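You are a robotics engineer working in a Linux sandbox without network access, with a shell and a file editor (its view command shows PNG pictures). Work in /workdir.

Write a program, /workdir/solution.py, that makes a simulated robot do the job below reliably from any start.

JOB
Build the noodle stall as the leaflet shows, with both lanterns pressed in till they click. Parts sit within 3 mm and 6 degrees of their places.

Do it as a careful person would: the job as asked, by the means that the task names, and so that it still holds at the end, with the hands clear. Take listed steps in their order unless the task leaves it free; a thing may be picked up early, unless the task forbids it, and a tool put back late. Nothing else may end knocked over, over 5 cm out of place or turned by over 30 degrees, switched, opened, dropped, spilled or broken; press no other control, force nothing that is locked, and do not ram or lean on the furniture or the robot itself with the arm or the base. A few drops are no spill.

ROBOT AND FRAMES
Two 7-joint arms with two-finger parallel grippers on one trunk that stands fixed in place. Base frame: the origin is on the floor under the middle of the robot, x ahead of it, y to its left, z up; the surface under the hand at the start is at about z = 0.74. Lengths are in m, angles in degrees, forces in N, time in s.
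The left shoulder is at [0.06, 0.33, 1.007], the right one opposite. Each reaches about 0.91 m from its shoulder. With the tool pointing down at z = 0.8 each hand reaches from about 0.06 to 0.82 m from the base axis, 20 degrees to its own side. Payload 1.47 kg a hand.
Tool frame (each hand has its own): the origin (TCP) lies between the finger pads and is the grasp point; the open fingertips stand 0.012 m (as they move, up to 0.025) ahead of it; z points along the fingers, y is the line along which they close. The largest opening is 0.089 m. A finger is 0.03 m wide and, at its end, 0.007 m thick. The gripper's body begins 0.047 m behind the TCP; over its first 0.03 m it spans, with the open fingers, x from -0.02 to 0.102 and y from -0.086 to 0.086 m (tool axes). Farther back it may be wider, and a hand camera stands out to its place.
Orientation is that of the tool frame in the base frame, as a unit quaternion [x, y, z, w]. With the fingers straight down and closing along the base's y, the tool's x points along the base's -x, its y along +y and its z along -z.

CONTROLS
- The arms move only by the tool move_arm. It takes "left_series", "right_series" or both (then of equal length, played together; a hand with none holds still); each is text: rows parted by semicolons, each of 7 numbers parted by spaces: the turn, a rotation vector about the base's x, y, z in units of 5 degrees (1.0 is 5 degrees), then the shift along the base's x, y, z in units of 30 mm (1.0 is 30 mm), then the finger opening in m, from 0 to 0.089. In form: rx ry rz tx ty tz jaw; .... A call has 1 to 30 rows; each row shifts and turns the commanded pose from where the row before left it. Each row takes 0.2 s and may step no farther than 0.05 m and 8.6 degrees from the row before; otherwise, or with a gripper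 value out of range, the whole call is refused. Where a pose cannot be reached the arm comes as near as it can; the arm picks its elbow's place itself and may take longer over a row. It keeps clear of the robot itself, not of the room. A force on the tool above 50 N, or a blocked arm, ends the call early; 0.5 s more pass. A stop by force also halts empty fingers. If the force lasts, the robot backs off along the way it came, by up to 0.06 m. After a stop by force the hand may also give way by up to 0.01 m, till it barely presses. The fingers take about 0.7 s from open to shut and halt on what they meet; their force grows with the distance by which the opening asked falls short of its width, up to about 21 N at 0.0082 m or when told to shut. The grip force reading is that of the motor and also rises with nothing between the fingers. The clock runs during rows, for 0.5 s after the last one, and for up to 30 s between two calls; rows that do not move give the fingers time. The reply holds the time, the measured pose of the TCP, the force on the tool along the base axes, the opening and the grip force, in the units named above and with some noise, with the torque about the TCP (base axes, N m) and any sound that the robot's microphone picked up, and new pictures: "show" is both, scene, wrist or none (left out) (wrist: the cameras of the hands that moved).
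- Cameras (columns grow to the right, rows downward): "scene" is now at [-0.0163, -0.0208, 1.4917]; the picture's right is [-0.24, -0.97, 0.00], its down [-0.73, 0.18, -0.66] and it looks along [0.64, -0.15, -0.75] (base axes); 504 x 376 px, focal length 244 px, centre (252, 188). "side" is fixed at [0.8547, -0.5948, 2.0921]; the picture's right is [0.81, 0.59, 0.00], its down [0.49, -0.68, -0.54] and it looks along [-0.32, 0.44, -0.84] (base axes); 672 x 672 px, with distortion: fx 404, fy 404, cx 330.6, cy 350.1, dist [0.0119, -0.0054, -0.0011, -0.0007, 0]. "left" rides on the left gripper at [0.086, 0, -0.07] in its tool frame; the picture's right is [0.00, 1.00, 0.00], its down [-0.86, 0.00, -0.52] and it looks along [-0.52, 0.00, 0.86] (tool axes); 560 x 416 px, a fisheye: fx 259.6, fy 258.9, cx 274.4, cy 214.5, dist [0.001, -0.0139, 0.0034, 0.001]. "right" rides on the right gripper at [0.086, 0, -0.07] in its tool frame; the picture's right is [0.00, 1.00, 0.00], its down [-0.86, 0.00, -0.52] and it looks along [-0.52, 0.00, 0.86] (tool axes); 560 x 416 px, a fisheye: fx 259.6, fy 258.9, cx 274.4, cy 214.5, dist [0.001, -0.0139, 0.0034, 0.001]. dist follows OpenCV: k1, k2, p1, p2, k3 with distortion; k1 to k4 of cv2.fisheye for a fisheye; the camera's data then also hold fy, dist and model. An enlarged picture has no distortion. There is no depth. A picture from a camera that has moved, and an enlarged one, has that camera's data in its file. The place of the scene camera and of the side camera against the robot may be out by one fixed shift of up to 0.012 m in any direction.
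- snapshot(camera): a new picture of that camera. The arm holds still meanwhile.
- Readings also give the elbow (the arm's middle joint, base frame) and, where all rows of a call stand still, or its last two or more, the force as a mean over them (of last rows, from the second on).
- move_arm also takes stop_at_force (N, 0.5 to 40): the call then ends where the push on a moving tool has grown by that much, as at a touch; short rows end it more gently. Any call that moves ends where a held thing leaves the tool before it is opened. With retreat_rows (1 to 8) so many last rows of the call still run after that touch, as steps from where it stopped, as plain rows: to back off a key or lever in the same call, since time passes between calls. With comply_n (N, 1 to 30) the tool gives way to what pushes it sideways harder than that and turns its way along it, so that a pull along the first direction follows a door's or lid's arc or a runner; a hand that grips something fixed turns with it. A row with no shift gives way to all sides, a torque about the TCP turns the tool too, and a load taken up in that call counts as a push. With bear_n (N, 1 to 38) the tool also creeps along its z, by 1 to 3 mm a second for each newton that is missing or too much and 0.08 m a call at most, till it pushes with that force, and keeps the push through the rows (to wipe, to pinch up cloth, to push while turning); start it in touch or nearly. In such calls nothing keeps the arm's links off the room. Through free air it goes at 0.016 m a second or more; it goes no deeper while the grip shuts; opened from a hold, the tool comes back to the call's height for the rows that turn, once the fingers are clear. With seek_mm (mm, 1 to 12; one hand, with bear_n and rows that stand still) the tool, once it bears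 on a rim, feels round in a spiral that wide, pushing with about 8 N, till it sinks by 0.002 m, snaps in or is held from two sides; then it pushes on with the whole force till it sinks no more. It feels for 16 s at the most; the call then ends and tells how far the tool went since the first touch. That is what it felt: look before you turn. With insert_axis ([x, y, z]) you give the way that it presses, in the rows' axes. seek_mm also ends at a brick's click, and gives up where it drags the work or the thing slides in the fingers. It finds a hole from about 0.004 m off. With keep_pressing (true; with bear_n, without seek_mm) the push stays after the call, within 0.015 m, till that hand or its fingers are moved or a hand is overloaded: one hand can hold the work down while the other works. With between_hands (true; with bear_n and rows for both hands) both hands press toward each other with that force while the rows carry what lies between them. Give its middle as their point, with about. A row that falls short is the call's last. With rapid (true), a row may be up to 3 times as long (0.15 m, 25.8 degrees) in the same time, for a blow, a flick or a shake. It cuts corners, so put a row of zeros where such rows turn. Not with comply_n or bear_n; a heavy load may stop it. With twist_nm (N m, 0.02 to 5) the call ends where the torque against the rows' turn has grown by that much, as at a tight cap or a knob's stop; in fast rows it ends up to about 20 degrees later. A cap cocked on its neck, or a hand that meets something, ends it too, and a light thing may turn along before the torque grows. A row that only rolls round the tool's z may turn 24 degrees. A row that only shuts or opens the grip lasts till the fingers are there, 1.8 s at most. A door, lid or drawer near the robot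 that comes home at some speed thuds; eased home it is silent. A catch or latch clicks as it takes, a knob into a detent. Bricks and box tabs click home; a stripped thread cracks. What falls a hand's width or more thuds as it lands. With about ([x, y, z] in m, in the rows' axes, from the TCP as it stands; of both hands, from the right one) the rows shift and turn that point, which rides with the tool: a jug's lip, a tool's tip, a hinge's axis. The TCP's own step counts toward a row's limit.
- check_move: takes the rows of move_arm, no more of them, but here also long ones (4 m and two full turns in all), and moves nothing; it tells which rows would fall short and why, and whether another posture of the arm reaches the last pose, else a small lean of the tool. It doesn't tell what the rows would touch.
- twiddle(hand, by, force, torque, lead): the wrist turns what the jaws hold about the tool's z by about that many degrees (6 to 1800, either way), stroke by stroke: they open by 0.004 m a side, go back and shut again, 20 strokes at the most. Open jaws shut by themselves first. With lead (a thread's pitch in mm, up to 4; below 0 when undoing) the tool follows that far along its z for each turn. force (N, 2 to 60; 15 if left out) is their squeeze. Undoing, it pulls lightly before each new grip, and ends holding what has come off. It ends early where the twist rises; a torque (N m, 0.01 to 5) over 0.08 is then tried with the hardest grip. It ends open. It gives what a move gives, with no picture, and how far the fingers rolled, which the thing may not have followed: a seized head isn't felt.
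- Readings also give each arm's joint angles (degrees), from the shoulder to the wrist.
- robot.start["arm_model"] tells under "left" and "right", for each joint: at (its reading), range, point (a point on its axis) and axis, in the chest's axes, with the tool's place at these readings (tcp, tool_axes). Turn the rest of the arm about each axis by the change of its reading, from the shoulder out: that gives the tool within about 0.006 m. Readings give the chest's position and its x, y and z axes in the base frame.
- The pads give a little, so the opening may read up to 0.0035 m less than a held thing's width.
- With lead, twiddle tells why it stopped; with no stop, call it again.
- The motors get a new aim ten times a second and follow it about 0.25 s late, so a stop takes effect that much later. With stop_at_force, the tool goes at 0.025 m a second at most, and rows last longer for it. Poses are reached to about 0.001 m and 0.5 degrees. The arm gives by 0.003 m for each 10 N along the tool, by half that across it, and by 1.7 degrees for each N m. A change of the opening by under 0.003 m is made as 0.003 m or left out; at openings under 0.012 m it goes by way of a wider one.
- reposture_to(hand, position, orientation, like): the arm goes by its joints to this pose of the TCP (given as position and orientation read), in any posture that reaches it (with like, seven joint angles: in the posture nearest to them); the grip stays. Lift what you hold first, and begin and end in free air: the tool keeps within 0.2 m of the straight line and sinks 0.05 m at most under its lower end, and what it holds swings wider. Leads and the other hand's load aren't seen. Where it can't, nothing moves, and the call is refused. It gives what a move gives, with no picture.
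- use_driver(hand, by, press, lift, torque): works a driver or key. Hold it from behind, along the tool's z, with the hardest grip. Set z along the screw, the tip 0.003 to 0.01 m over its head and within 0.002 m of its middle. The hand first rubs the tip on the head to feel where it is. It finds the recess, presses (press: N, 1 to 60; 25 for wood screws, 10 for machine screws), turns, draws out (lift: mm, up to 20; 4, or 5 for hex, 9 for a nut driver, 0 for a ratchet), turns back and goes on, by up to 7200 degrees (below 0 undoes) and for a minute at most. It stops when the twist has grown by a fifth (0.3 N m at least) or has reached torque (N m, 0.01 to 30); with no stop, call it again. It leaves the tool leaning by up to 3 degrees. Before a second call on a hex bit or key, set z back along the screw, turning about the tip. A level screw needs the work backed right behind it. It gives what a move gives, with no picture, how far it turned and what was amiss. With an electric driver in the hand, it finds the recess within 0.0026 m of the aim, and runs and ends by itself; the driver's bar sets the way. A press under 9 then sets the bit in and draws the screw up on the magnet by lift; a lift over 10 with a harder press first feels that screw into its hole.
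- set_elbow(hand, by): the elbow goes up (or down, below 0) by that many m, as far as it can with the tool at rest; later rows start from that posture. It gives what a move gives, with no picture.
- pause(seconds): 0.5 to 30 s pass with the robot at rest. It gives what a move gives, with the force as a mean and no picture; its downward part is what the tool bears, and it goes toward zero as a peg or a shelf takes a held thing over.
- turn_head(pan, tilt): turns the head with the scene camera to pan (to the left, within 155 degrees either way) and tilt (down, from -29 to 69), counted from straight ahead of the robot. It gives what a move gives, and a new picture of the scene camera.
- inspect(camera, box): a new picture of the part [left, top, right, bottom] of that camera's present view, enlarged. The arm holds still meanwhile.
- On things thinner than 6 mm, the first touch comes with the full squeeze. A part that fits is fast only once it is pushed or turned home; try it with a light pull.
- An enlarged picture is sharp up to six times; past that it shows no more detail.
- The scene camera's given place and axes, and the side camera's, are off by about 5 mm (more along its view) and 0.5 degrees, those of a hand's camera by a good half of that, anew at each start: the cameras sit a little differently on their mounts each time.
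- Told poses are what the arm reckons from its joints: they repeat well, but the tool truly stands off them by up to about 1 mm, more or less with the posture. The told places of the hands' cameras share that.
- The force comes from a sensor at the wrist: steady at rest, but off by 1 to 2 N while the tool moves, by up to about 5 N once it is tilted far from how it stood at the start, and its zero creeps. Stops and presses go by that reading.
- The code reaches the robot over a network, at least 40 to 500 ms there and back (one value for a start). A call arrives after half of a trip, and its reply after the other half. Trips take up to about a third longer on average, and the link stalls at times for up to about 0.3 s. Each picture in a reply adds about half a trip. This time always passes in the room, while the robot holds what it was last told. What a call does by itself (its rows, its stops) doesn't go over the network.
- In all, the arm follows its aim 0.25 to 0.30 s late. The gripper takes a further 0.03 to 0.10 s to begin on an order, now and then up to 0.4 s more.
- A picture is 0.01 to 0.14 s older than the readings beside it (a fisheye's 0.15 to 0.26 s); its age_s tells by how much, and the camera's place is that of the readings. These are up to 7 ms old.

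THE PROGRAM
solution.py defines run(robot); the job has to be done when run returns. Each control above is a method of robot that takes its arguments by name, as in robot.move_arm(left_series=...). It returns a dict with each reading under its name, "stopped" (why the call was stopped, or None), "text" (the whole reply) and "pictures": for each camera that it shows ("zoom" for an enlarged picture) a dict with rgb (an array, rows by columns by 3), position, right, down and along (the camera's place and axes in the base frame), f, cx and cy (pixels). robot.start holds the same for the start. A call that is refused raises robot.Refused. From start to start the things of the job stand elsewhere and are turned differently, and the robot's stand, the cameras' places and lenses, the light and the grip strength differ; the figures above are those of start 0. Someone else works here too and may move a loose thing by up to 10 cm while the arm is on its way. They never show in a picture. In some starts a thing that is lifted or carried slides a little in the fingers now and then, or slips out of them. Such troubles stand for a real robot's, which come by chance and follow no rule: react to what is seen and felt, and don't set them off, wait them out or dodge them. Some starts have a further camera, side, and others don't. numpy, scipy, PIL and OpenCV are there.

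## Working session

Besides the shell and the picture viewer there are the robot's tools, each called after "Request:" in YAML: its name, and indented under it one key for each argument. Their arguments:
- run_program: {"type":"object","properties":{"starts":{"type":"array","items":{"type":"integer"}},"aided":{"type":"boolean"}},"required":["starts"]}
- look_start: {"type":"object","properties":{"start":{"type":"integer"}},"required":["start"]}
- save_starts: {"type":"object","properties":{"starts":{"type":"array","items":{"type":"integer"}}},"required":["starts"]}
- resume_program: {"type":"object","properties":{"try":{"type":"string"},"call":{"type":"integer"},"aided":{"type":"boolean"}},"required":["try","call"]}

Start 0 reads:
clock: 0.0
left_position: [0.3756, 0.1121, 1.0883]
left_orientation: [0.0, 1.0, 0.001, 0.0]
left_contact_force: [0.0, 0.0, 0.0]
left_wrist_torque: [0.0, 0.0, 0.0]
left_gripper_width: 0.0887
left_gripper_force: 0.1
left_joint angles: [60.4, -19.8, -21.1, 115.4, -7.1, 83.3, -138.6]
left_elbow: [0.0499, 0.385, 1.2991]
right_position: [0.3818, -0.2604, 1.0769]
right_orientation: [-0.001, 1.0, 0.001, 0.0]
right_contact_force: [0.0, 0.0, 0.0]
right_wrist_torque: [0.0, 0.0, 0.0]
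right_gripper_width: 0.0887
right_gripper_force: 0.1
right_joint angles: [73.8, -44.0, -41.0, 124.3, -27.0, 91.5, -139.1]
right_elbow: [0.0451, -0.5081, 1.245]
chest position: [-0.0, 0.0001, 1.0071]
chest axes: [[1.0, 0.0004, 0.0], [-0.0004, 1.0, 0.0], [0.0, 0.0, 1.0]]
head pan, tilt: [-13.6, 49.0]
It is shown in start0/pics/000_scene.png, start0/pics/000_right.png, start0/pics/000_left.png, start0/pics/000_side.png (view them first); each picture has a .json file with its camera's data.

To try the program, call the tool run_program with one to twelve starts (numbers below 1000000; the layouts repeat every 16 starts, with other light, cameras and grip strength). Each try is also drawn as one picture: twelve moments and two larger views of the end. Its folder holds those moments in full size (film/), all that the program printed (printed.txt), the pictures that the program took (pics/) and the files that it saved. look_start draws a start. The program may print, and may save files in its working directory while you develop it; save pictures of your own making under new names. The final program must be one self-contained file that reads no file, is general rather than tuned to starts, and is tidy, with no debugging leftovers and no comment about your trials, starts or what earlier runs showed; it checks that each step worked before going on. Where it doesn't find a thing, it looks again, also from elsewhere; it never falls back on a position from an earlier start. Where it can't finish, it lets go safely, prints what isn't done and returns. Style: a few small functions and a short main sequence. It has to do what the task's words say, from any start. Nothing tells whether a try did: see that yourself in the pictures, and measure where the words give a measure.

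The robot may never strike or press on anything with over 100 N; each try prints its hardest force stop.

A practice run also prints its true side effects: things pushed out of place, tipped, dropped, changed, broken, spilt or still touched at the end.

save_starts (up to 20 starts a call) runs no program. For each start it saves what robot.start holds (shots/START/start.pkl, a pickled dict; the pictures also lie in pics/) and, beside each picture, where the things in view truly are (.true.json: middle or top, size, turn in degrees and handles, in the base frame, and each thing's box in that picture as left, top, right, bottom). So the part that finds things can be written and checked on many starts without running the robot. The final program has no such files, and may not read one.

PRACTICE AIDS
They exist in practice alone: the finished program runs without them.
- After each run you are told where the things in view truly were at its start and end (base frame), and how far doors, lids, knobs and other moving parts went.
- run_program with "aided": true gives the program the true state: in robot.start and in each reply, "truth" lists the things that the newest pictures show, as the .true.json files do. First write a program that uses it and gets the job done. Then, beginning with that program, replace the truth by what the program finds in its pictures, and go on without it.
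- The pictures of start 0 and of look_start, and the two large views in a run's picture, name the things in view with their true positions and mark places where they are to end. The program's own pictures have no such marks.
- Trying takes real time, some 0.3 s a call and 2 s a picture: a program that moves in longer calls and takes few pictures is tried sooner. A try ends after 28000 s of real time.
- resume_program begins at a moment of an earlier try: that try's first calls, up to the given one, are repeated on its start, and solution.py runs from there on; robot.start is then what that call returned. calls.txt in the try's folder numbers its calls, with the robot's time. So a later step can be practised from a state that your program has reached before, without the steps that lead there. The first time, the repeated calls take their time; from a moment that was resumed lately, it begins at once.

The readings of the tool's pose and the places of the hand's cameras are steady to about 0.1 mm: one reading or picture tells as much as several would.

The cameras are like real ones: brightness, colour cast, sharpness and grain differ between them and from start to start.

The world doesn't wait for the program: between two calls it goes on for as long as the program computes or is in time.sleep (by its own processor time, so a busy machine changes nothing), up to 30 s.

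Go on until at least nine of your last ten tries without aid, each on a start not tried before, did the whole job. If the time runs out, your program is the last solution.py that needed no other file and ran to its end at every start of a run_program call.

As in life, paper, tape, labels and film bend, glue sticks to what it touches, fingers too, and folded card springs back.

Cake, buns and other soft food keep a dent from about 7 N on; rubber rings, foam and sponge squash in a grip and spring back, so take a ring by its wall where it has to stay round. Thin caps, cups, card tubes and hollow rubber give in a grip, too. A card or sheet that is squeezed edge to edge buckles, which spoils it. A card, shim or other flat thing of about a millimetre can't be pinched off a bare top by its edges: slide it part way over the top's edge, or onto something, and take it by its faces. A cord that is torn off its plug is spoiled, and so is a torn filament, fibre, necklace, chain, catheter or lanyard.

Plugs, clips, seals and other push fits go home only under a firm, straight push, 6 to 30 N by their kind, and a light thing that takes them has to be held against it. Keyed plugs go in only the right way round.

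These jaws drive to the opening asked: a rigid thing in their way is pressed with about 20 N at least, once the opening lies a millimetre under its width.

```bash
cd /workdir; ls -laR . | head -60; for f in start0/pics/*.json; do echo $f; cat $f; echo; done; nproc; free -g; python3 -c "import sys,cv2,numpy,scipy;print(sys.version,cv2.__version__,numpy.__version__,scipy.__version__)"; pip list 2>/dev/null
```

```text
.:
total 16
drwxr-xr-x  4 agent agent 4096 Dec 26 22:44 .
drwxr-xr-x 22 root  root  4096 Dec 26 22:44 ..
drwxr-xr-x  2 agent agent 4096 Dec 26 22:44 pics
drwxr-xr-x  3 agent agent 4096 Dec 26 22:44 start0

./pics:
total 8
drwxr-xr-x 2 agent agent 4096 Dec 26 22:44 .
drwxr-xr-x 4 agent agent 4096 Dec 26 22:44 ..

./start0:
total 12
drwxr-xr-x 3 agent agent 4096 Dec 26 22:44 .
drwxr-xr-x 4 agent agent 4096 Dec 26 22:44 ..
drwxr-xr-x 2 agent agent 4096 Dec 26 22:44 pics

./start0/pics:
total 1668
drwxr-xr-x 2 agent agent   4096 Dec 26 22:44 .
drwxr-xr-x 3 agent agent   4096 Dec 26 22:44 ..
-rw-r--r-- 1 agent agent    270 Jan  1  1970 000_left.json
-rw-r--r-- 1 agent agent 318651 Jan  1  1970 000_left.png
-rw-r--r-- 1 agent agent    268 Jan  1  1970 000_right.json
-rw-r--r-- 1 agent agent 344892 Jan  1  1970 000_right.png
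-rw-r--r-- 1 agent agent    201 Jan  1  1970 000_scene.json
-rw-r--r-- 1 agent agent 271181 Jan  1  1970 000_scene.png
-rw-r--r-- 1 agent agent    277 Jan  1  1970 000_side.json
-rw-r--r-- 1 agent agent 740632 Jan  1  1970 000_side.png
start0/pics/000_left.json
{"position": [0.2893, 0.1112, 1.1585], "right": [-0.0002, 1.0, 0.0016], "down": [0.8564, -0.0007, 0.5162], "along": [0.5162, 0.0015, -0.8564], "f": 259.6, "cx": 274.4, "cy": 214.5, "fy": 258.9, "dist": [0.001, -0.0139, 0.0034, 0.001], "model": "fisheye", "age_s": 0.226}
start0/pics/000_right.json
{"position": [0.2962, -0.2605, 1.1468], "right": [-0.0014, 1.0, 0.0027], "down": [0.8566, -0.0002, 0.516], "along": [0.516, 0.003, -0.8566], "f": 259.6, "cx": 274.4, "cy": 214.5, "fy": 258.9, "dist": [0.001, -0.0139, 0.0034, 0.001], "model": "fisheye", "age_s": 0.242}
start0/pics/000_scene.json
{"position": [-0.0163, -0.0208, 1.4917], "right": [-0.2355, -0.9719, 0.0], "down": [-0.7336, 0.1778, -0.6559], "along": [0.6375, -0.1545, -0.7548], "f": 243.5, "cx": 252.0, "cy": 188.0, "age_s": 0.091}
start0/pics/000_side.json
{"position": [0.8547, -0.5948, 2.0921], "right": [0.8091, 0.5877, 0.0], "down": [0.4936, -0.6795, -0.5428], "along": [-0.319, 0.4392, -0.8399], "f": 404.0, "cx": 330.6, "cy": 350.1, "fy": 404.0, "dist": [0.0119, -0.0054, -0.0011, -0.0007, 0], "model": "radial", "age_s": 0.103}
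2
               total        used        free      shared  buff/cache   available
Mem:               3           0           3           0           0           3
Swap:              0           0           0
3.13.15 (main, Aug  5 2026, 12:25:43) [GCC 15.3.0] 4.12.0 2.3.5 1.16.1
```

View /workdir/start0/pics/000_scene.png

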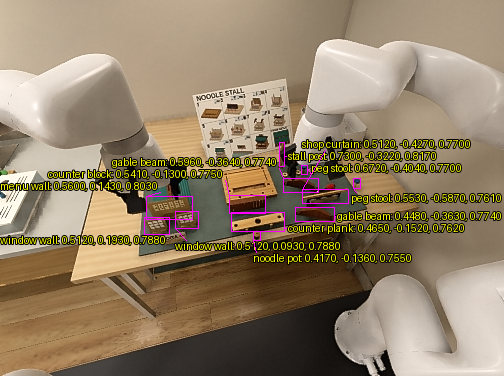

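View /workdir/start0/pics/000_right.png

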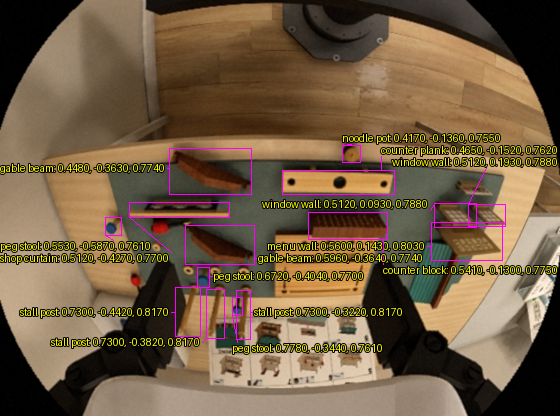

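View /workdir/start0/pics/000_left.png

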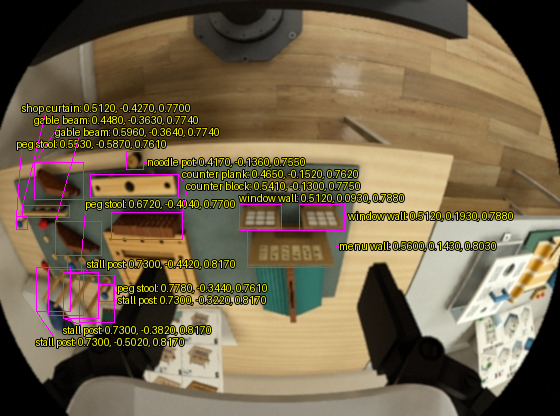

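View /workdir/start0/pics/000_side.png

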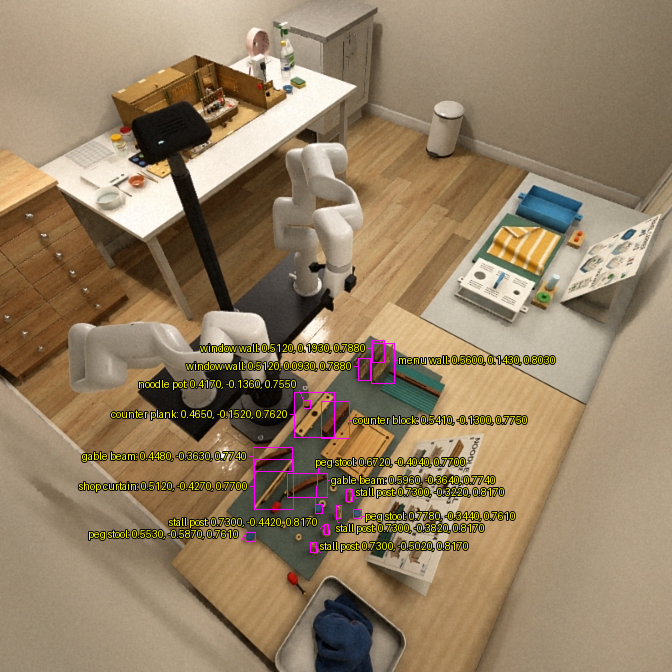

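Request:
save_starts:
  starts: [0,1,2,3,4,5,6,7,8,9,10,11,12,13,14,15]

```text
shots/0: start.pkl, pics/000_scene.true.json, pics/000_right.true.json, pics/000_left.true.json, pics/000_side.true.json
shots/1: start.pkl, pics/000_scene.true.json, pics/000_right.true.json, pics/000_left.true.json, pics/000_side.true.json
shots/2: start.pkl, pics/000_scene.true.json, pics/000_right.true.json, pics/000_left.true.json, pics/000_side.true.json
shots/3: start.pkl, pics/000_scene.true.json, pics/000_right.true.json, pics/000_left.true.json, pics/000_side.true.json
shots/4: start.pkl, pics/000_scene.true.json, pics/000_right.true.json, pics/000_left.true.json, pics/000_side.true.json
shots/5: start.pkl, pics/000_scene.true.json, pics/000_right.true.json, pics/000_left.true.json, pics/000_side.true.json
shots/6: start.pkl, pics/000_scene.true.json, pics/000_right.true.json, pics/000_left.true.json, pics/000_side.true.json
shots/7: start.pkl, pics/000_scene.true.json, pics/000_right.true.json, pics/000_left.true.json, pics/000_side.true.json
shots/8: start.pkl, pics/000_scene.true.json, pics/000_right.true.json, pics/000_left.true.json, pics/000_side.true.json
shots/9: start.pkl, pics/000_scene.true.json, pics/000_right.true.json, pics/000_left.true.json, pics/000_side.true.json
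shots/10: start.pkl, pics/000_scene.true.json, pics/000_right.true.json, pics/000_left.true.json, pics/000_side.true.json
shots/11: start.pkl, pics/000_scene.true.json, pics/000_right.true.json, pics/000_left.true.json, pics/000_side.true.json
shots/12: start.pkl, pics/000_scene.true.json, pics/000_right.true.json, pics/000_left.true.json, pics/000_side.true.json
shots/13: start.pkl, pics/000_scene.true.json, pics/000_right.true.json, pics/000_left.true.json, pics/000_side.true.json
shots/14: start.pkl, pics/000_scene.true.json, pics/000_right.true.json, pics/000_left.true.json, pics/000_side.true.json
shots/15: start.pkl, pics/000_scene.true.json, pics/000_right.true.json, pics/000_left.true.json, pics/000_side.true.json
```

```bash
cd /workdir; ls -R shots | head -50; ls pics; cat shots/0/pics/000_side.true.json; echo; cat shots/0/pics/000_right.true.json; python3 -c "
import pickle
d=pickle.load(open('shots/0/start.pkl','rb'))
for k,v in d.items():
    if k=='pictures':
        for c,p in v.items(): print(c,{a:(b if a!='rgb' else b.shape) for a,b in p.items()})
    else: print(k,':',v)
"
```

```text
shots:
0
1
10
11
12
13
14
15
2
3
4
5
6
7
8
9

shots/0:
pics
start.pkl

shots/0/pics:
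000_left.json
000_left.png
000_left.true.json
000_right.json
000_right.png
000_right.true.json
000_scene.json
000_scene.png
000_scene.true.json
000_side.json
000_side.png
000_side.true.json

shots/1:
pics
start.pkl

shots/1/pics:
000_left.json
000_left.png
000_left.true.json
000_right.json
000_right.png
000_right.true.json
000_scene.json
000_scene.png
000_scene.true.json
{"time_s": 0.0, "things": [{"name": "stall post", "centre": [0.73, -0.322, 0.817], "size": [0.012, 0.012, 0.136], "yaw": -90.0, "tilt": 0, "foot_top_z": [0.749, 0.885], "box": [346, 489, 352, 501]}, {"name": "stall post", "centre": [0.73, -0.382, 0.817], "size": [0.012, 0.012, 0.136], "yaw": -90.0, "tilt": 0, "foot_top_z": [0.749, 0.885], "box": [336, 505, 341, 518]}, {"name": "stall post", "centre": [0.73, -0.442, 0.817], "size": [0.012, 0.012, 0.136], "yaw": -90.0, "tilt": 0, "foot_top_z": [0.749, 0.885], "box": [324, 524, 328, 534]}, {"name": "stall post", "centre": [0.73, -0.502, 0.817], "size": [0.012, 0.012, 0.136], "yaw": -90.0, "tilt": 0, "foot_top_z": [0.749, 0.885], "box": [310, 542, 316, 552]}, {"name": "peg stool", "centre": [0.672, -0.404, 0.77], "size": [0.024, 0.024, 0.042], "yaw": -91.0, "tilt": 0, "foot_top_z": [0.749, 0.791], "box": [315, 504, 322, 513]}, {"name": "peg stool", "centre": [0.778, -0.344, 0.761], "size": [0.024, 0.024, 0.042], "yaw": -42.0, "tilt": 0, "foot_top_z": [0.74, 0.782], "box": [353, 509, 361, 518]}, {"name": "peg stool", "centre": [0.553, -0.587, 0.761], "size": [0.024, 0.024, 0.042], "yaw": -111.0, "tilt": 0, "foot_top_z": [0.74, 0.782], "box": [245, 532, 255, 541]}, {"name": "menu wall", "centre": [0.56, 0.143, 0.803], "size": [0.136, 0.004, 0.108], "yaw": -90.0, "tilt": 0, "foot_top_z": [0.749, 0.857], "box": [371, 343, 394, 383]}, {"name": "window wall", "centre":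 [0.512, 0.193, 0.788], "size": [0.064, 0.004, 0.078], "yaw": -90.0, "tilt": 0, "foot_top_z": [0.749, 0.827], "box": [372, 340, 384, 362]}, {"name": "window wall", "centre": [0.512, 0.093, 0.788], "size": [0.064, 0.004, 0.078], "yaw": -90.0, "tilt": 0, "foot_top_z": [0.749, 0.827], "box": [358, 358, 370, 380]}, {"name": "counter block", "centre": [0.541, -0.13, 0.775], "size": [0.132, 0.022, 0.052], "yaw": 89.0, "tilt": 0, "foot_top_z": [0.749, 0.801], "box": [321, 401, 349, 438]}, {"name": "counter plank", "centre": [0.465, -0.152, 0.762], "size": [0.188, 0.036, 0.007], "yaw": -90.0, "tilt": 0, "foot_top_z": [0.759, 0.766], "box": [294, 392, 334, 437]}, {"name": "noodle pot", "centre": [0.417, -0.136, 0.755], "size": [0.024, 0.024, 0.031], "yaw": 30.0, "tilt": 0, "foot_top_z": [0.74, 0.771], "box": [303, 400, 310, 408]}, {"name": "gable beam", "centre": [0.596, -0.364, 0.774], "size": [0.014, 0.138, 0.051], "yaw": 151.0, "tilt": 0, "foot_top_z": [0.749, 0.8], "box": [287, 473, 327, 497]}, {"name": "gable beam", "centre": [0.448, -0.363, 0.774], "size": [0.014, 0.138, 0.051], "yaw": -26.0, "tilt": 0, "foot_top_z": [0.749, 0.8], "box": [253, 447, 292, 471]}, {"name": "shop curtain", "centre": [0.512, -0.427, 0.77], "size": [0.186, 0.006, 0.042], "yaw": -90.0, "tilt": 0, "foot_top_z": [0.749, 0.791], "box": [254, 459, 293, 509]}]}
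{"time_s": 0.0, "things": [{"name": "stall post", "centre": [0.73, -0.322, 0.817], "size": [0.012, 0.012, 0.136], "yaw": -90.0, "tilt": 0, "foot_top_z": [0.749, 0.885], "box": [236, 290, 250, 339]}, {"name": "stall post", "centre": [0.73, -0.382, 0.817], "size": [0.012, 0.012, 0.136], "yaw": -90.0, "tilt": 0, "foot_top_z": [0.749, 0.885], "box": [206, 289, 224, 338]}, {"name": "stall post", "centre": [0.73, -0.442, 0.817], "size": [0.012, 0.012, 0.136], "yaw": -90.0, "tilt": 0, "foot_top_z": [0.749, 0.885], "box": [175, 287, 200, 336]}, {"name": "stall post", "centre": [0.73, -0.502, 0.817], "size": [0.012, 0.012, 0.136], "yaw": -90.0, "tilt": 0, "foot_top_z": [0.749, 0.885]}, {"name": "peg stool", "centre": [0.672, -0.404, 0.77], "size": [0.024, 0.024, 0.042], "yaw": -91.0, "tilt": 0, "foot_top_z": [0.749, 0.791], "box": [197, 267, 209, 287]}, {"name": "peg stool", "centre": [0.778, -0.344, 0.761], "size": [0.024, 0.024, 0.042], "yaw": -42.0, "tilt": 0, "foot_top_z": [0.74, 0.782], "box": [232, 297, 242, 315]}, {"name": "peg stool", "centre": [0.553, -0.587, 0.761], "size": [0.024, 0.024, 0.042], "yaw": -111.0, "tilt": 0, "foot_top_z": [0.74, 0.782], "box": [105, 217, 121, 235]}, {"name": "menu wall", "centre": [0.56, 0.143, 0.803], "size": [0.136, 0.004, 0.108], "yaw": -90.0, "tilt": 0, "foot_top_z": [0.749, 0.857], "box": [431, 222, 502, 260]}, {"name": "window wall", "centre": [0.512, 0.193, 0.788], "size": [0.064, 0.004, 0.078], "yaw": -90.0, "tilt": 0, "foot_top_z": [0.749, 0.827], "box": [468, 204, 505, 226]}, {"name": "window wall", "centre": [0.512, 0.093, 0.788], "size": [0.064, 0.004, 0.078], "yaw": -90.0, "tilt": 0, "foot_top_z": [0.749, 0.827], "box": [434, 203, 476, 227]}, {"name": "counter block", "centre": [0.541, -0.13, 0.775], "size": [0.132, 0.022, 0.052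], "yaw": 89.0, "tilt": 0, "foot_top_z": [0.749, 0.801], "box": [308, 212, 387, 239]}, {"name": "counter plank", "centre": [0.465, -0.152, 0.762], "size": [0.188, 0.036, 0.007], "yaw": -90.0, "tilt": 0, "foot_top_z": [0.759, 0.766], "box": [282, 170, 394, 194]}, {"name": "noodle pot", "centre": [0.417, -0.136, 0.755], "size": [0.024, 0.024, 0.031], "yaw": 30.0, "tilt": 0, "foot_top_z": [0.74, 0.771], "box": [342, 145, 360, 162]}, {"name": "gable beam", "centre": [0.596, -0.364, 0.774], "size": [0.014, 0.138, 0.051], "yaw": 151.0, "tilt": 0, "foot_top_z": [0.749, 0.8], "box": [185, 225, 254, 264]}, {"name": "gable beam", "centre": [0.448, -0.363, 0.774], "size": [0.014, 0.138, 0.051], "yaw": -26.0, "tilt": 0, "foot_top_z": [0.749, 0.8], "box": [169, 148, 251, 194]}, {"name": "shop curtain", "centre": [0.512, -0.427, 0.77], "size": [0.186, 0.006, 0.042], "yaw": -90.0, "tilt": 0, "foot_top_z": [0.749, 0.791], "box": [129, 202, 229, 217]}]}stopped : None
text : clock: 0.0
left_position: [0.3756, 0.1121, 1.0883]
left_orientation: [0.0, 1.0, 0.001, 0.0]
left_contact_force: [0.0, 0.0, 0.0]
left_wrist_torque: [0.0, 0.0, 0.0]
left_gripper_width: 0.0887
left_gripper_force: 0.1
left_joint angles: [60.4, -19.8, -21.1, 115.4, -7.1, 83.3, -138.6]
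left_elbow: [0.0499, 0.385, 1.2991]
right_position: [0.3818, -0.2604, 1.0769]
right_orientation: [-0.001, 1.0, 0.001, 0.0]
right_contact_force: [0.0, 0.0, 0.0]
right_wrist_torque: [0.0, 0.0, 0.0]
right_gripper_width: 0.0887
right_gripper_force: 0.1
right_joint angles: [73.8, -44.0, -41.0, 124.3, -27.0, 91.5, -139.1]
right_elbow: [0.0451, -0.5081, 1.245]
chest position: [-0.0, 0.0001, 1.0071]
chest axes: [[1.0, 0.0004, 0.0], [-0.0004, 1.0, 0.0], [0.0, 0.0, 1.0]]
head pan, tilt: [-13.6, 49.0]
clock : 0.0
left_position : [0.3756, 0.1121, 1.0883]
left_orientation : [0.0, 1.0, 0.001, 0.0]
left_contact_force : [0.0, 0.0, 0.0]
left_wrist_torque : [0.0, 0.0, 0.0]
left_gripper_width : 0.0887
left_gripper_force : 0.1
left_joint angles : [60.4, -19.8, -21.1, 115.4, -7.1, 83.3, -138.6]
left_elbow : [0.0499, 0.385, 1.2991]
right_position : [0.3818, -0.2604, 1.0769]
right_orientation : [-0.001, 1.0, 0.001, 0.0]
right_contact_force : [0.0, 0.0, 0.0]
right_wrist_torque : [0.0, 0.0, 0.0]
right_gripper_width : 0.0887
right_gripper_force : 0.1
right_joint angles : [73.8, -44.0, -41.0, 124.3, -27.0, 91.5, -139.1]
right_elbow : [0.0451, -0.5081, 1.245]
chest position : [-0.0, 0.0001, 1.0071]
chest axes : [[1.0, 0.0004, 0.0], [-0.0004, 1.0, 0.0], [0.0, 0.0, 1.0]]
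head pan, tilt : [-13.6, 49.0]
scene {'position': array([-0.0163, -0.0208,  1.4917]), 'right': array([-0.2355, -0.9719,  0.    ]), 'down': array([-0.7336,  0.1778, -0.6559]), 'along': array([ 0.6375, -0.1545, -0.7548]), 'f': 243.5, 'cx': 252.0, 'cy': 188.0, 'age_s': 0.091, 'rgb': (376, 504, 3)}
right {'position': array([ 0.2962, -0.2605,  1.1468]), 'right': array([-0.0014,  1.    ,  0.0027]), 'down': array([ 8.566e-01, -2.000e-04,  5.160e-01]), 'along': array([ 0.516 ,  0.003 , -0.8566]), 'f': 259.6, 'cx': 274.4, 'cy': 214.5, 'fy': 258.9, 'dist': array([ 0.001 , -0.0139,  0.0034,  0.001 ]), 'model': 'fisheye', 'age_s': 0.242, 'rgb': (416, 560, 3)}
left {'position': array([0.2893, 0.1112, 1.1585]), 'right': array([-2.0e-04,  1.0e+00,  1.6e-03]), 'down': array([ 8.564e-01, -7.000e-04,  5.162e-01]), 'along': array([ 0.5162,  0.0015, -0.8564]), 'f': 259.6, 'cx': 274.4, 'cy': 214.5, 'fy': 258.9, 'dist': array([ 0.001 , -0.0139,  0.0034,  0.001 ]), 'model': 'fisheye', 'age_s': 0.226, 'rgb': (416, 560, 3)}
side {'position': array([ 0.8547, -0.5948,  2.0921]), 'right': array([0.8091, 0.5877, 0.    ]), 'down': array([ 0.4936, -0.6795, -0.5428]), 'along': array([-0.319 ,  0.4392, -0.8399]), 'f': 404.0, 'cx': 330.6, 'cy': 350.1, 'fy': 404.0, 'dist': array([ 0.0119, -0.0054, -0.0011, -0.0007,  0.    ]), 'model': 'radial', 'age_s': 0.103, 'rgb': (672, 672, 3)}
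arm_model : {'left': {'at': [60.42, -19.76, -21.05, 115.37, -7.07, 83.28, -138.64], 'range': [[-175.0, 175.0], [-116.0, 118.0], [-175.0, 175.0], [-3.0, 181.0], [-175.0, 175.0], [-95.0, 178.0], [-175.0, 175.0]], 'point': [[0.06, 0.33, 0.0], [0.06, 0.33, 0.0], [0.0111, 0.4161, 0.2758], [0.0503, 0.3853, 0.2923], [0.3187, 0.1618, 0.3282], [0.3187, 0.1618, 0.3282], [0.3757, 0.1117, 0.2311]], 'axis': [[0.0, 0.0, -1.0], [0.8696, 0.4937, 0.0], [0.1669, -0.294, -0.9411], [0.6447, 0.7547, -0.1214], [-0.7456, 0.6559, 0.1182], [0.6606, 0.7508, 0.0007], [0.0003, -0.0013, 1.0]], 'slides': [False, False, False, False, False, False, False], 'tcp': [0.3757, 0.1119, 0.0813], 'tool_axes': [[-1.0, -0.0003, 0.0003], [-0.0003, 1.0, 0.0013], [-0.0003, 0.0013, -1.0]]}, 'right': {'at': [73.84, -44.04, -41.01, 124.35, -27.04, 91.51, -139.07], 'range': [[-175.0, 175.0], [-116.0, 118.0], [-175.0, 175.0], [-3.0, 181.0], [-175.0, 175.0], [-95.0, 178.0], [-175.0, 175.0]], 'point': [[0.06, -0.33, 0.0], [0.06, -0.33, 0.0], [0.0033, -0.5256, 0.2106], [0.0443, -0.5079, 0.2382], [0.3244, -0.3111, 0.3165], [0.3244, -0.3111, 0.3165], [0.3817, -0.261, 0.2196]], 'axis': [[0.0, 0.0, 1.0], [-0.9605, 0.2783, 0.0], [-0.1935, -0.6677, 0.7189], [-0.5934, 0.6631, 0.4562], [0.7542, 0.6561, 0.0275], [-0.6564, 0.7545, 0.002], [-0.0004, 0.0022, -1.0]], 'slides': [False, False, False, False, False, False, False], 'tcp': [0.3817, -0.2607, 0.0698], 'tool_axes': [[-1.0, -0.0017, 0.0004], [-0.0017, 1.0, 0.0022], [-0.0004, 0.0022, -1.0]]}}
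```

```bash
cd /workdir; python3 -c "
import json,glob,pickle
for s in range(16):
    th={}
    for f in glob.glob(f'shots/{s}/pics/*.true.json'):
        for t in json.load(open(f))['things']:
            th[(t['name'],tuple(t['centre']))]=t
    d=pickle.load(open(f'shots/{s}/start.pkl','rb'))
    print('START',s,list(d['pictures']),d['left_position'],d['right_position'],d['head pan, tilt'],d['chest position'])
    for k in sorted(th):
        t=th[k]; print('   ',t['name'],t['centre'],t['size'],t['yaw'],t['tilt'],t['foot_top_z'],{a:b for a,b in t.items() if a not in('name','centre','size','yaw','tilt','foot_top_z','box')} or '')
" > truth_all.txt; head -120 truth_all.txt; grep START truth_all.txt
python3 -c "
from PIL import Image
W=Image.new('RGB',(504*4,376*4))
for s in range(16):
    W.paste(Image.open(f'shots/{s}/pics/000_scene.png'),(s%4*504,s//4*376))
W.save('all_scene.png')
"
```

```text
START 0 ['scene', 'right', 'left', 'side'] [0.3756, 0.1121, 1.0883] [0.3818, -0.2604, 1.0769] [-13.6, 49.0] [-0.0, 0.0001, 1.0071]
    counter block [0.541, -0.13, 0.775] [0.132, 0.022, 0.052] 89.0 0 [0.749, 0.801] 
    counter plank [0.465, -0.152, 0.762] [0.188, 0.036, 0.007] -90.0 0 [0.759, 0.766] 
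    gable beam [0.448, -0.363, 0.774] [0.014, 0.138, 0.051] -26.0 0 [0.749, 0.8] 
    gable beam [0.596, -0.364, 0.774] [0.014, 0.138, 0.051] 151.0 0 [0.749, 0.8] 
    menu wall [0.56, 0.143, 0.803] [0.136, 0.004, 0.108] -90.0 0 [0.749, 0.857] 
    noodle pot [0.417, -0.136, 0.755] [0.024, 0.024, 0.031] 30.0 0 [0.74, 0.771] 
    peg stool [0.553, -0.587, 0.761] [0.024, 0.024, 0.042] -111.0 0 [0.74, 0.782] 
    peg stool [0.672, -0.404, 0.77] [0.024, 0.024, 0.042] -91.0 0 [0.749, 0.791] 
    peg stool [0.778, -0.344, 0.761] [0.024, 0.024, 0.042] -42.0 0 [0.74, 0.782] 
    shop curtain [0.512, -0.427, 0.77] [0.186, 0.006, 0.042] -90.0 0 [0.749, 0.791] 
    stall post [0.73, -0.502, 0.817] [0.012, 0.012, 0.136] -90.0 0 [0.749, 0.885] 
    stall post [0.73, -0.442, 0.817] [0.012, 0.012, 0.136] -90.0 0 [0.749, 0.885] 
    stall post [0.73, -0.382, 0.817] [0.012, 0.012, 0.136] -90.0 0 [0.749, 0.885] 
    stall post [0.73, -0.322, 0.817] [0.012, 0.012, 0.136] -90.0 0 [0.749, 0.885] 
    window wall [0.512, 0.093, 0.788] [0.064, 0.004, 0.078] -90.0 0 [0.749, 0.827] 
    window wall [0.512, 0.193, 0.788] [0.064, 0.004, 0.078] -90.0 0 [0.749, 0.827] 
START 1 ['scene', 'right', 'left', 'side'] [0.4433, 0.1336, 1.014] [0.5558, -0.3433, 1.0115] [-4.1, 51.2] [0.0001, 0.0001, 1.0072]
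    counter block [0.407, -0.11, 0.775] [0.132, 0.022, 0.052] -89.0 0 [0.749, 0.801] 
    counter plank [0.365, -0.052, 0.762] [0.188, 0.036, 0.007] -90.0 0 [0.759, 0.766] 
    gable beam [0.465, -0.282, 0.774] [0.014, 0.138, 0.051] 0.0 0 [0.749, 0.8] 
    gable beam [0.503, -0.274, 0.774] [0.014, 0.138, 0.051] -175.0 0 [0.749, 0.8] 
    menu wall [0.46, 0.243, 0.803] [0.136, 0.004, 0.108] -90.0 0 [0.749, 0.857] 
    noodle pot [0.337, -0.343, 0.764] [0.024, 0.024, 0.031] -61.0 0 [0.749, 0.78] 
    peg stool [0.457, -0.401, 0.77] [0.024, 0.024, 0.042] -97.0 0 [0.749, 0.791] 
    peg stool [0.672, -0.193, 0.761] [0.024, 0.024, 0.042] -130.0 0 [0.74, 0.782] 
    peg stool [0.826, -0.313, 0.761] [0.024, 0.024, 0.042] -141.0 0 [0.74, 0.782] 
    shop curtain [0.412, -0.327, 0.77] [0.186, 0.006, 0.042] -90.0 0 [0.749, 0.791] 
    stall post [0.63, -0.402, 0.817] [0.012, 0.012, 0.136] -90.0 0 [0.749, 0.885] 
    stall post [0.63, -0.342, 0.817] [0.012, 0.012, 0.136] -90.0 0 [0.749, 0.885] 
    stall post [0.63, -0.282, 0.817] [0.012, 0.012, 0.136] -90.0 0 [0.749, 0.885] 
    stall post [0.63, -0.222, 0.817] [0.012, 0.012, 0.136] -90.0 0 [0.749, 0.885] 
    window wall [0.412, 0.193, 0.788] [0.064, 0.004, 0.078] -90.0 0 [0.749, 0.827] 
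    window wall [0.412, 0.293, 0.788] [0.064, 0.004, 0.078] -90.0 0 [0.749, 0.827] 
START 2 ['scene', 'right', 'left', 'side'] [0.4198, 0.1945, 1.0547] [0.4158, -0.2028, 1.0165] [-3.7, 51.6] [0.0, -0.0001, 1.007]
    counter block [0.52, 0.123, 0.775] [0.132, 0.022, 0.052] -175.0 0 [0.749, 0.801] 
    counter plank [0.415, -0.002, 0.762] [0.188, 0.036, 0.007] -90.0 0 [0.759, 0.766] 
    gable beam [0.515, -0.194, 0.774] [0.014, 0.138, 0.051] 16.0 0 [0.749, 0.8] 
    gable beam [0.565, -0.232, 0.774] [0.014, 0.138, 0.051] 0.0 0 [0.749, 0.8] 
    menu wall [0.51, 0.293, 0.803] [0.136, 0.004, 0.108] -90.0 0 [0.749, 0.857] 
    noodle pot [0.422, -0.208, 0.764] [0.024, 0.024, 0.031] 81.0 0 [0.749, 0.78] 
    peg stool [0.652, -0.402, 0.77] [0.024, 0.024, 0.042] 108.0 0 [0.749, 0.791] 
    peg stool [0.736, -0.25, 0.749] [0.024, 0.024, 0.042] 74.0 79 [0.732, 0.767] 
    peg stool [0.807, -0.282, 0.761] [0.024, 0.024, 0.042] -1.0 0 [0.74, 0.782] 
    shop curtain [0.462, -0.277, 0.77] [0.186, 0.006, 0.042] -90.0 0 [0.749, 0.791] 
    stall post [0.68, -0.352, 0.817] [0.012, 0.012, 0.136] -90.0 0 [0.749, 0.885] 
    stall post [0.68, -0.292, 0.817] [0.012, 0.012, 0.136] -90.0 0 [0.749, 0.885] 
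    stall post [0.68, -0.232, 0.817] [0.012, 0.012, 0.136] -90.0 0 [0.749, 0.885] 
    stall post [0.68, -0.172, 0.817] [0.012, 0.012, 0.136] -90.0 0 [0.749, 0.885] 
    window wall [0.462, 0.243, 0.788] [0.064, 0.004, 0.078] -90.0 0 [0.749, 0.827] 
    window wall [0.462, 0.343, 0.788] [0.064, 0.004, 0.078] -90.0 0 [0.749, 0.827] 
START 3 ['scene', 'right', 'left', 'side'] [0.3875, 0.0558, 1.059] [0.4011, -0.2305, 1.0378] [-7.5, 55.3] [-0.0, 0.0, 1.007]
    counter block [0.374, -0.052, 0.775] [0.132, 0.022, 0.052] -90.0 0 [0.749, 0.801] 
    counter plank [0.315, -0.052, 0.762] [0.188, 0.036, 0.007] -90.0 0 [0.759, 0.766] 
    gable beam [0.32, -0.277, 0.774] [0.014, 0.138, 0.051] -5.0 0 [0.749, 0.8] 
    gable beam [0.465, -0.282, 0.774] [0.014, 0.138, 0.051] 0.0 0 [0.749, 0.8] 
    menu wall [0.41, 0.243, 0.803] [0.136, 0.004, 0.108] -90.0 0 [0.749, 0.857] 
    noodle pot [0.299, -0.392, 0.764] [0.024, 0.024, 0.031] -163.0 0 [0.749, 0.78] 
    peg stool [0.413, -0.498, 0.749] [0.024, 0.024, 0.042] 172.0 78 [0.733, 0.766] 
    peg stool [0.521, -0.301, 0.77] [0.024, 0.024, 0.042] -50.0 0 [0.749, 0.791] 
    peg stool [0.633, -0.327, 0.761] [0.024, 0.024, 0.042] 75.0 0 [0.74, 0.782] 
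    shop curtain [0.362, -0.327, 0.77] [0.186, 0.006, 0.042] -90.0 0 [0.749, 0.791] 
    stall post [0.58, -0.402, 0.817] [0.012, 0.012, 0.136] -90.0 0 [0.749, 0.885] 
    stall post [0.58, -0.342, 0.817] [0.012, 0.012, 0.136] -90.0 0 [0.749, 0.885] 
    stall post [0.58, -0.282, 0.817] [0.012, 0.012, 0.136] -90.0 0 [0.749, 0.885] 
    stall post [0.58, -0.222, 0.817] [0.012, 0.012, 0.136] -90.0 0 [0.749, 0.885] 
    window wall [0.362, 0.193, 0.788] [0.064, 0.004, 0.078] -90.0 0 [0.749, 0.827] 
    window wall [0.362, 0.293, 0.788] [0.064, 0.004, 0.078] -90.0 0 [0.749, 0.827] 
START 4 ['scene', 'right', 'left', 'side'] [0.4478, 0.1167, 0.9966] [0.4891, -0.3257, 0.9966] [-7.6, 43.0] [-0.0002, -0.0001, 1.007]
    counter block [0.474, -0.152, 0.775] [0.132, 0.022, 0.052] -90.0 0 [0.749, 0.801] 
    counter plank [0.415, -0.152, 0.762] [0.188, 0.036, 0.007] -90.0 0 [0.759, 0.766] 
    gable beam [0.515, -0.382, 0.774] [0.014, 0.138, 0.051] 0.0 0 [0.749, 0.8] 
    gable beam [0.565, -0.382, 0.774] [0.014, 0.138, 0.051] 0.0 0 [0.749, 0.8] 
    menu wall [0.51, 0.143, 0.803] [0.136, 0.004, 0.108] -90.0 0 [0.749, 0.857] 
    noodle pot [0.392, -0.276, 0.764] [0.024, 0.024, 0.031] -1.0 0 [0.749, 0.78] 
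    peg stool [0.603, -0.587, 0.761] [0.024, 0.024, 0.042] 53.0 0 [0.74, 0.782] 
    peg stool [0.726, -0.29, 0.761] [0.024, 0.024, 0.042] 94.0 0 [0.74, 0.782] 
    peg stool [0.762, -0.483, 0.761] [0.024, 0.024, 0.042] 13.0 0 [0.74, 0.782] 
    shop curtain [0.462, -0.427, 0.77] [0.186, 0.006, 0.042] -90.0 0 [0.749, 0.791] 
    stall post [0.68, -0.502, 0.817] [0.012, 0.012, 0.136] -90.0 0 [0.749, 0.885] 
    stall post [0.68, -0.442, 0.817] [0.012, 0.012, 0.136] -90.0 0 [0.749, 0.885] 
    stall post [0.68, -0.382, 0.817] [0.012, 0.012, 0.136] -90.0 0 [0.749, 0.885] 
    stall post [0.68, -0.322, 0.817] [0.012, 0.012, 0.136] -90.0 0 [0.749, 0.885] 
    window wall [0.462, 0.093, 0.788] [0.064, 0.004, 0.078] -90.0 0 [0.749, 0.827] 
    window wall [0.462, 0.193, 0.788] [0.064, 0.004, 0.078] -90.0 0 [0.749, 0.827] 
START 5 ['scene', 'right', 'left', 'side'] [0.4618, 0.0321, 1.003] [0.432, -0.4731, 1.0527] [-25.1, 57.1] [-0.0, -0.0001, 1.007]
    counter block [0.324, -0.202, 0.775] [0.132, 0.022, 0.052] -90.0 0 [0.749, 0.801] 
    counter plank [0.265, -0.202, 0.762] [0.188, 0.036, 0.007] -90.0 0 [0.759, 0.766] 
    gable beam [0.365, -0.432, 0.774] [0.014, 0.138, 0.051] 0.0 0 [0.749, 0.8] 
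    gable beam [0.415, -0.432, 0.774] [0.014, 0.138, 0.051] 0.0 0 [0.749, 0.8] 
    menu wall [0.36, 0.093, 0.803] [0.136, 0.004, 0.108] -90.0 0 [0.749, 0.857] 
    noodle pot [0.274, -0.421, 0.764] [0.024, 0.024, 0.031] 101.0 0 [0.749, 0.78] 
    peg stool [0.489, -0.373, 0.77] [0.024, 0.024, 0.042] -19.0 0 [0.749, 0.791] 
    peg stool [0.547, -0.62, 0.77] [0.024, 0.024, 0.042] -47.0 0 [0.749, 0.791] 
    peg stool [0.651, -0.517, 0.761] [0.024, 0.024, 0.042] -69.0 0 [0.74, 0.782] 
    shop curtain [0.312, -0.477, 0.77] [0.186, 0.006, 0.042] -90.0 0 [0.749, 0.791] 
    stall post [0.53, -0.552, 0.817] [0.012, 0.012, 0.136] -90.0 0 [0.749, 0.885] 
    stall post [0.53, -0.492, 0.817] [0.012, 0.012, 0.136] -90.0 0 [0.749, 0.885] 
    stall post [0.53, -0.432, 0.817] [0.012, 0.012, 0.136] -90.0 0 [0.749, 0.885] 
    stall post [0.53, -0.372, 0.817] [0.012, 0.012, 0.136] -90.0 0 [0.749, 0.885] 
    window wall [0.312, 0.043, 0.788] [0.064, 0.004, 0.078] -90.0 0 [0.749, 0.827] 
    window wall [0.312, 0.143, 0.788] [0.064, 0.004, 0.078] -90.0 0 [0.749, 0.827] 
START 6 ['scene', 'right', 'left', 'side'] [0.3903, 0.0321, 1.0562] [0.2796, -0.6651, 1.0223] [-7.6, 54.7] [0.0001, -0.0001, 1.0071]
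    counter block [0.566, 0.042, 0.775] [0.132, 0.022, 0.052] -112.0 0 [0.749, 0.801] 
    counter plank [0.365, -0.152, 0.762] [0.188, 0.036, 0.007] -90.0 0 [0.759, 0.766] 
    gable beam [0.465, -0.382, 0.774] [0.014, 0.138, 0.051] 0.0 0 [0.749, 0.8] 
    gable beam [0.515, -0.382, 0.774] [0.014, 0.138, 0.051] 0.0 0 [0.749, 0.8] 
    menu wall [0.46, 0.143, 0.803] [0.136, 0.004, 0.108] -90.0 0 [0.749, 0.857] 
    noodle pot [0.31, -0.324, 0.751] [0.024, 0.024, 0.031] 85.0 87 [0.734, 0.769] 
    peg stool [0.371, -0.424, 0.77] [0.024, 0.024, 0.042] -103.0 0 [0.749, 0.791] 
    peg stool [0.684, -0.387, 0.761] [0.024, 0.024, 0.042] -140.0 0 [0.74, 0.782] 
    peg stool [0.685, -0.467, 0.761] [0.024, 0.024, 0.042] -40.0 0 [0.74, 0.782] 
    shop curtain [0.412, -0.427, 0.77] [0.186, 0.006, 0.042] -90.0 0 [0.749, 0.791] 
    stall post [0.63, -0.502, 0.817] [0.012, 0.012, 0.136] -90.0 0 [0.749, 0.885] 
    stall post [0.63, -0.442, 0.817] [0.012, 0.012, 0.136] -90.0 0 [0.749, 0.885] 
    stall post [0.63, -0.382, 0.817] [0.012, 0.012, 0.136] -90.0 0 [0.749, 0.885] 
    stall post [0.63, -0.322, 0.817] [0.012, 0.012, 0.136] -90.0 0 [0.749, 0.885] 
    window wall [0.412, 0.093, 0.788] [0.064, 0.004, 0.078] -90.0 0 [0.749, 0.827] 
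    window wall [0.412, 0.193, 0.788] [0.064, 0.004, 0.078] -90.0 0 [0.749, 0.827] 
START 7 ['scene', 'right', 'left', 'side'] [0.4456, 0.1239, 1.0025] [0.443, -0.2862, 1.0274] [-10.7, 51.0] [0.0, -0.0002, 1.0071]
START 0 ['scene', 'right', 'left', 'side'] [0.3756, 0.1121, 1.0883] [0.3818, -0.2604, 1.0769] [-13.6, 49.0] [-0.0, 0.0001, 1.0071]
START 1 ['scene', 'right', 'left', 'side'] [0.4433, 0.1336, 1.014] [0.5558, -0.3433, 1.0115] [-4.1, 51.2] [0.0001, 0.0001, 1.0072]
START 2 ['scene', 'right', 'left', 'side'] [0.4198, 0.1945, 1.0547] [0.4158, -0.2028, 1.0165] [-3.7, 51.6] [0.0, -0.0001, 1.007]
START 3 ['scene', 'right', 'left', 'side'] [0.3875, 0.0558, 1.059] [0.4011, -0.2305, 1.0378] [-7.5, 55.3] [-0.0, 0.0, 1.007]
START 4 ['scene', 'right', 'left', 'side'] [0.4478, 0.1167, 0.9966] [0.4891, -0.3257, 0.9966] [-7.6, 43.0] [-0.0002, -0.0001, 1.007]
START 5 ['scene', 'right', 'left', 'side'] [0.4618, 0.0321, 1.003] [0.432, -0.4731, 1.0527] [-25.1, 57.1] [-0.0, -0.0001, 1.007]
START 6 ['scene', 'right', 'left', 'side'] [0.3903, 0.0321, 1.0562] [0.2796, -0.6651, 1.0223] [-7.6, 54.7] [0.0001, -0.0001, 1.0071]
START 7 ['scene', 'right', 'left', 'side'] [0.4456, 0.1239, 1.0025] [0.443, -0.2862, 1.0274] [-10.7, 51.0] [0.0, -0.0002, 1.0071]
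START 8 ['scene', 'right', 'left', 'side'] [0.3786, 0.0988, 1.0757] [0.3945, -0.2425, 1.064] [-9.4, 49.9] [-0.0001, 0.0002, 1.007]
START 9 ['scene', 'right', 'left', 'side'] [0.4604, 0.0479, 0.9889] [0.2212, -0.5759, 1.0727] [-12.1, 52.2] [0.0, -0.0001, 1.007]
START 10 ['scene', 'right', 'left', 'side'] [0.4957, -0.0057, 1.0255] [0.4289, -0.476, 1.061] [-23.0, 56.9] [0.0002, -0.0002, 1.0069]
START 11 ['scene', 'right', 'left', 'side'] [0.463, 0.0045, 1.0361] [0.2491, -0.683, 1.0513] [-15.0, 46.7] [-0.0002, -0.0, 1.0069]
START 12 ['scene', 'right', 'left', 'side'] [0.3907, 0.0336, 1.0593] [0.2831, -0.6625, 0.9971] [-16.7, 49.7] [0.0, 0.0, 1.0069]
START 13 ['scene', 'right', 'left', 'side'] [0.4995, 0.0286, 1.0567] [0.3749, -0.2699, 1.0891] [-14.6, 50.9] [0.0, -0.0001, 1.007]
START 14 ['scene', 'right', 'left', 'side'] [0.4577, 0.0701, 1.0135] [0.3644, -0.2855, 1.0986] [-4.7, 55.2] [0.0001, 0.0001, 1.007]
START 15 ['scene', 'right', 'left', 'side'] [0.4361, 0.1551, 0.9947] [0.521, -0.2364, 0.9918] [-3.8, 50.7] [0.0, -0.0, 1.007]
```

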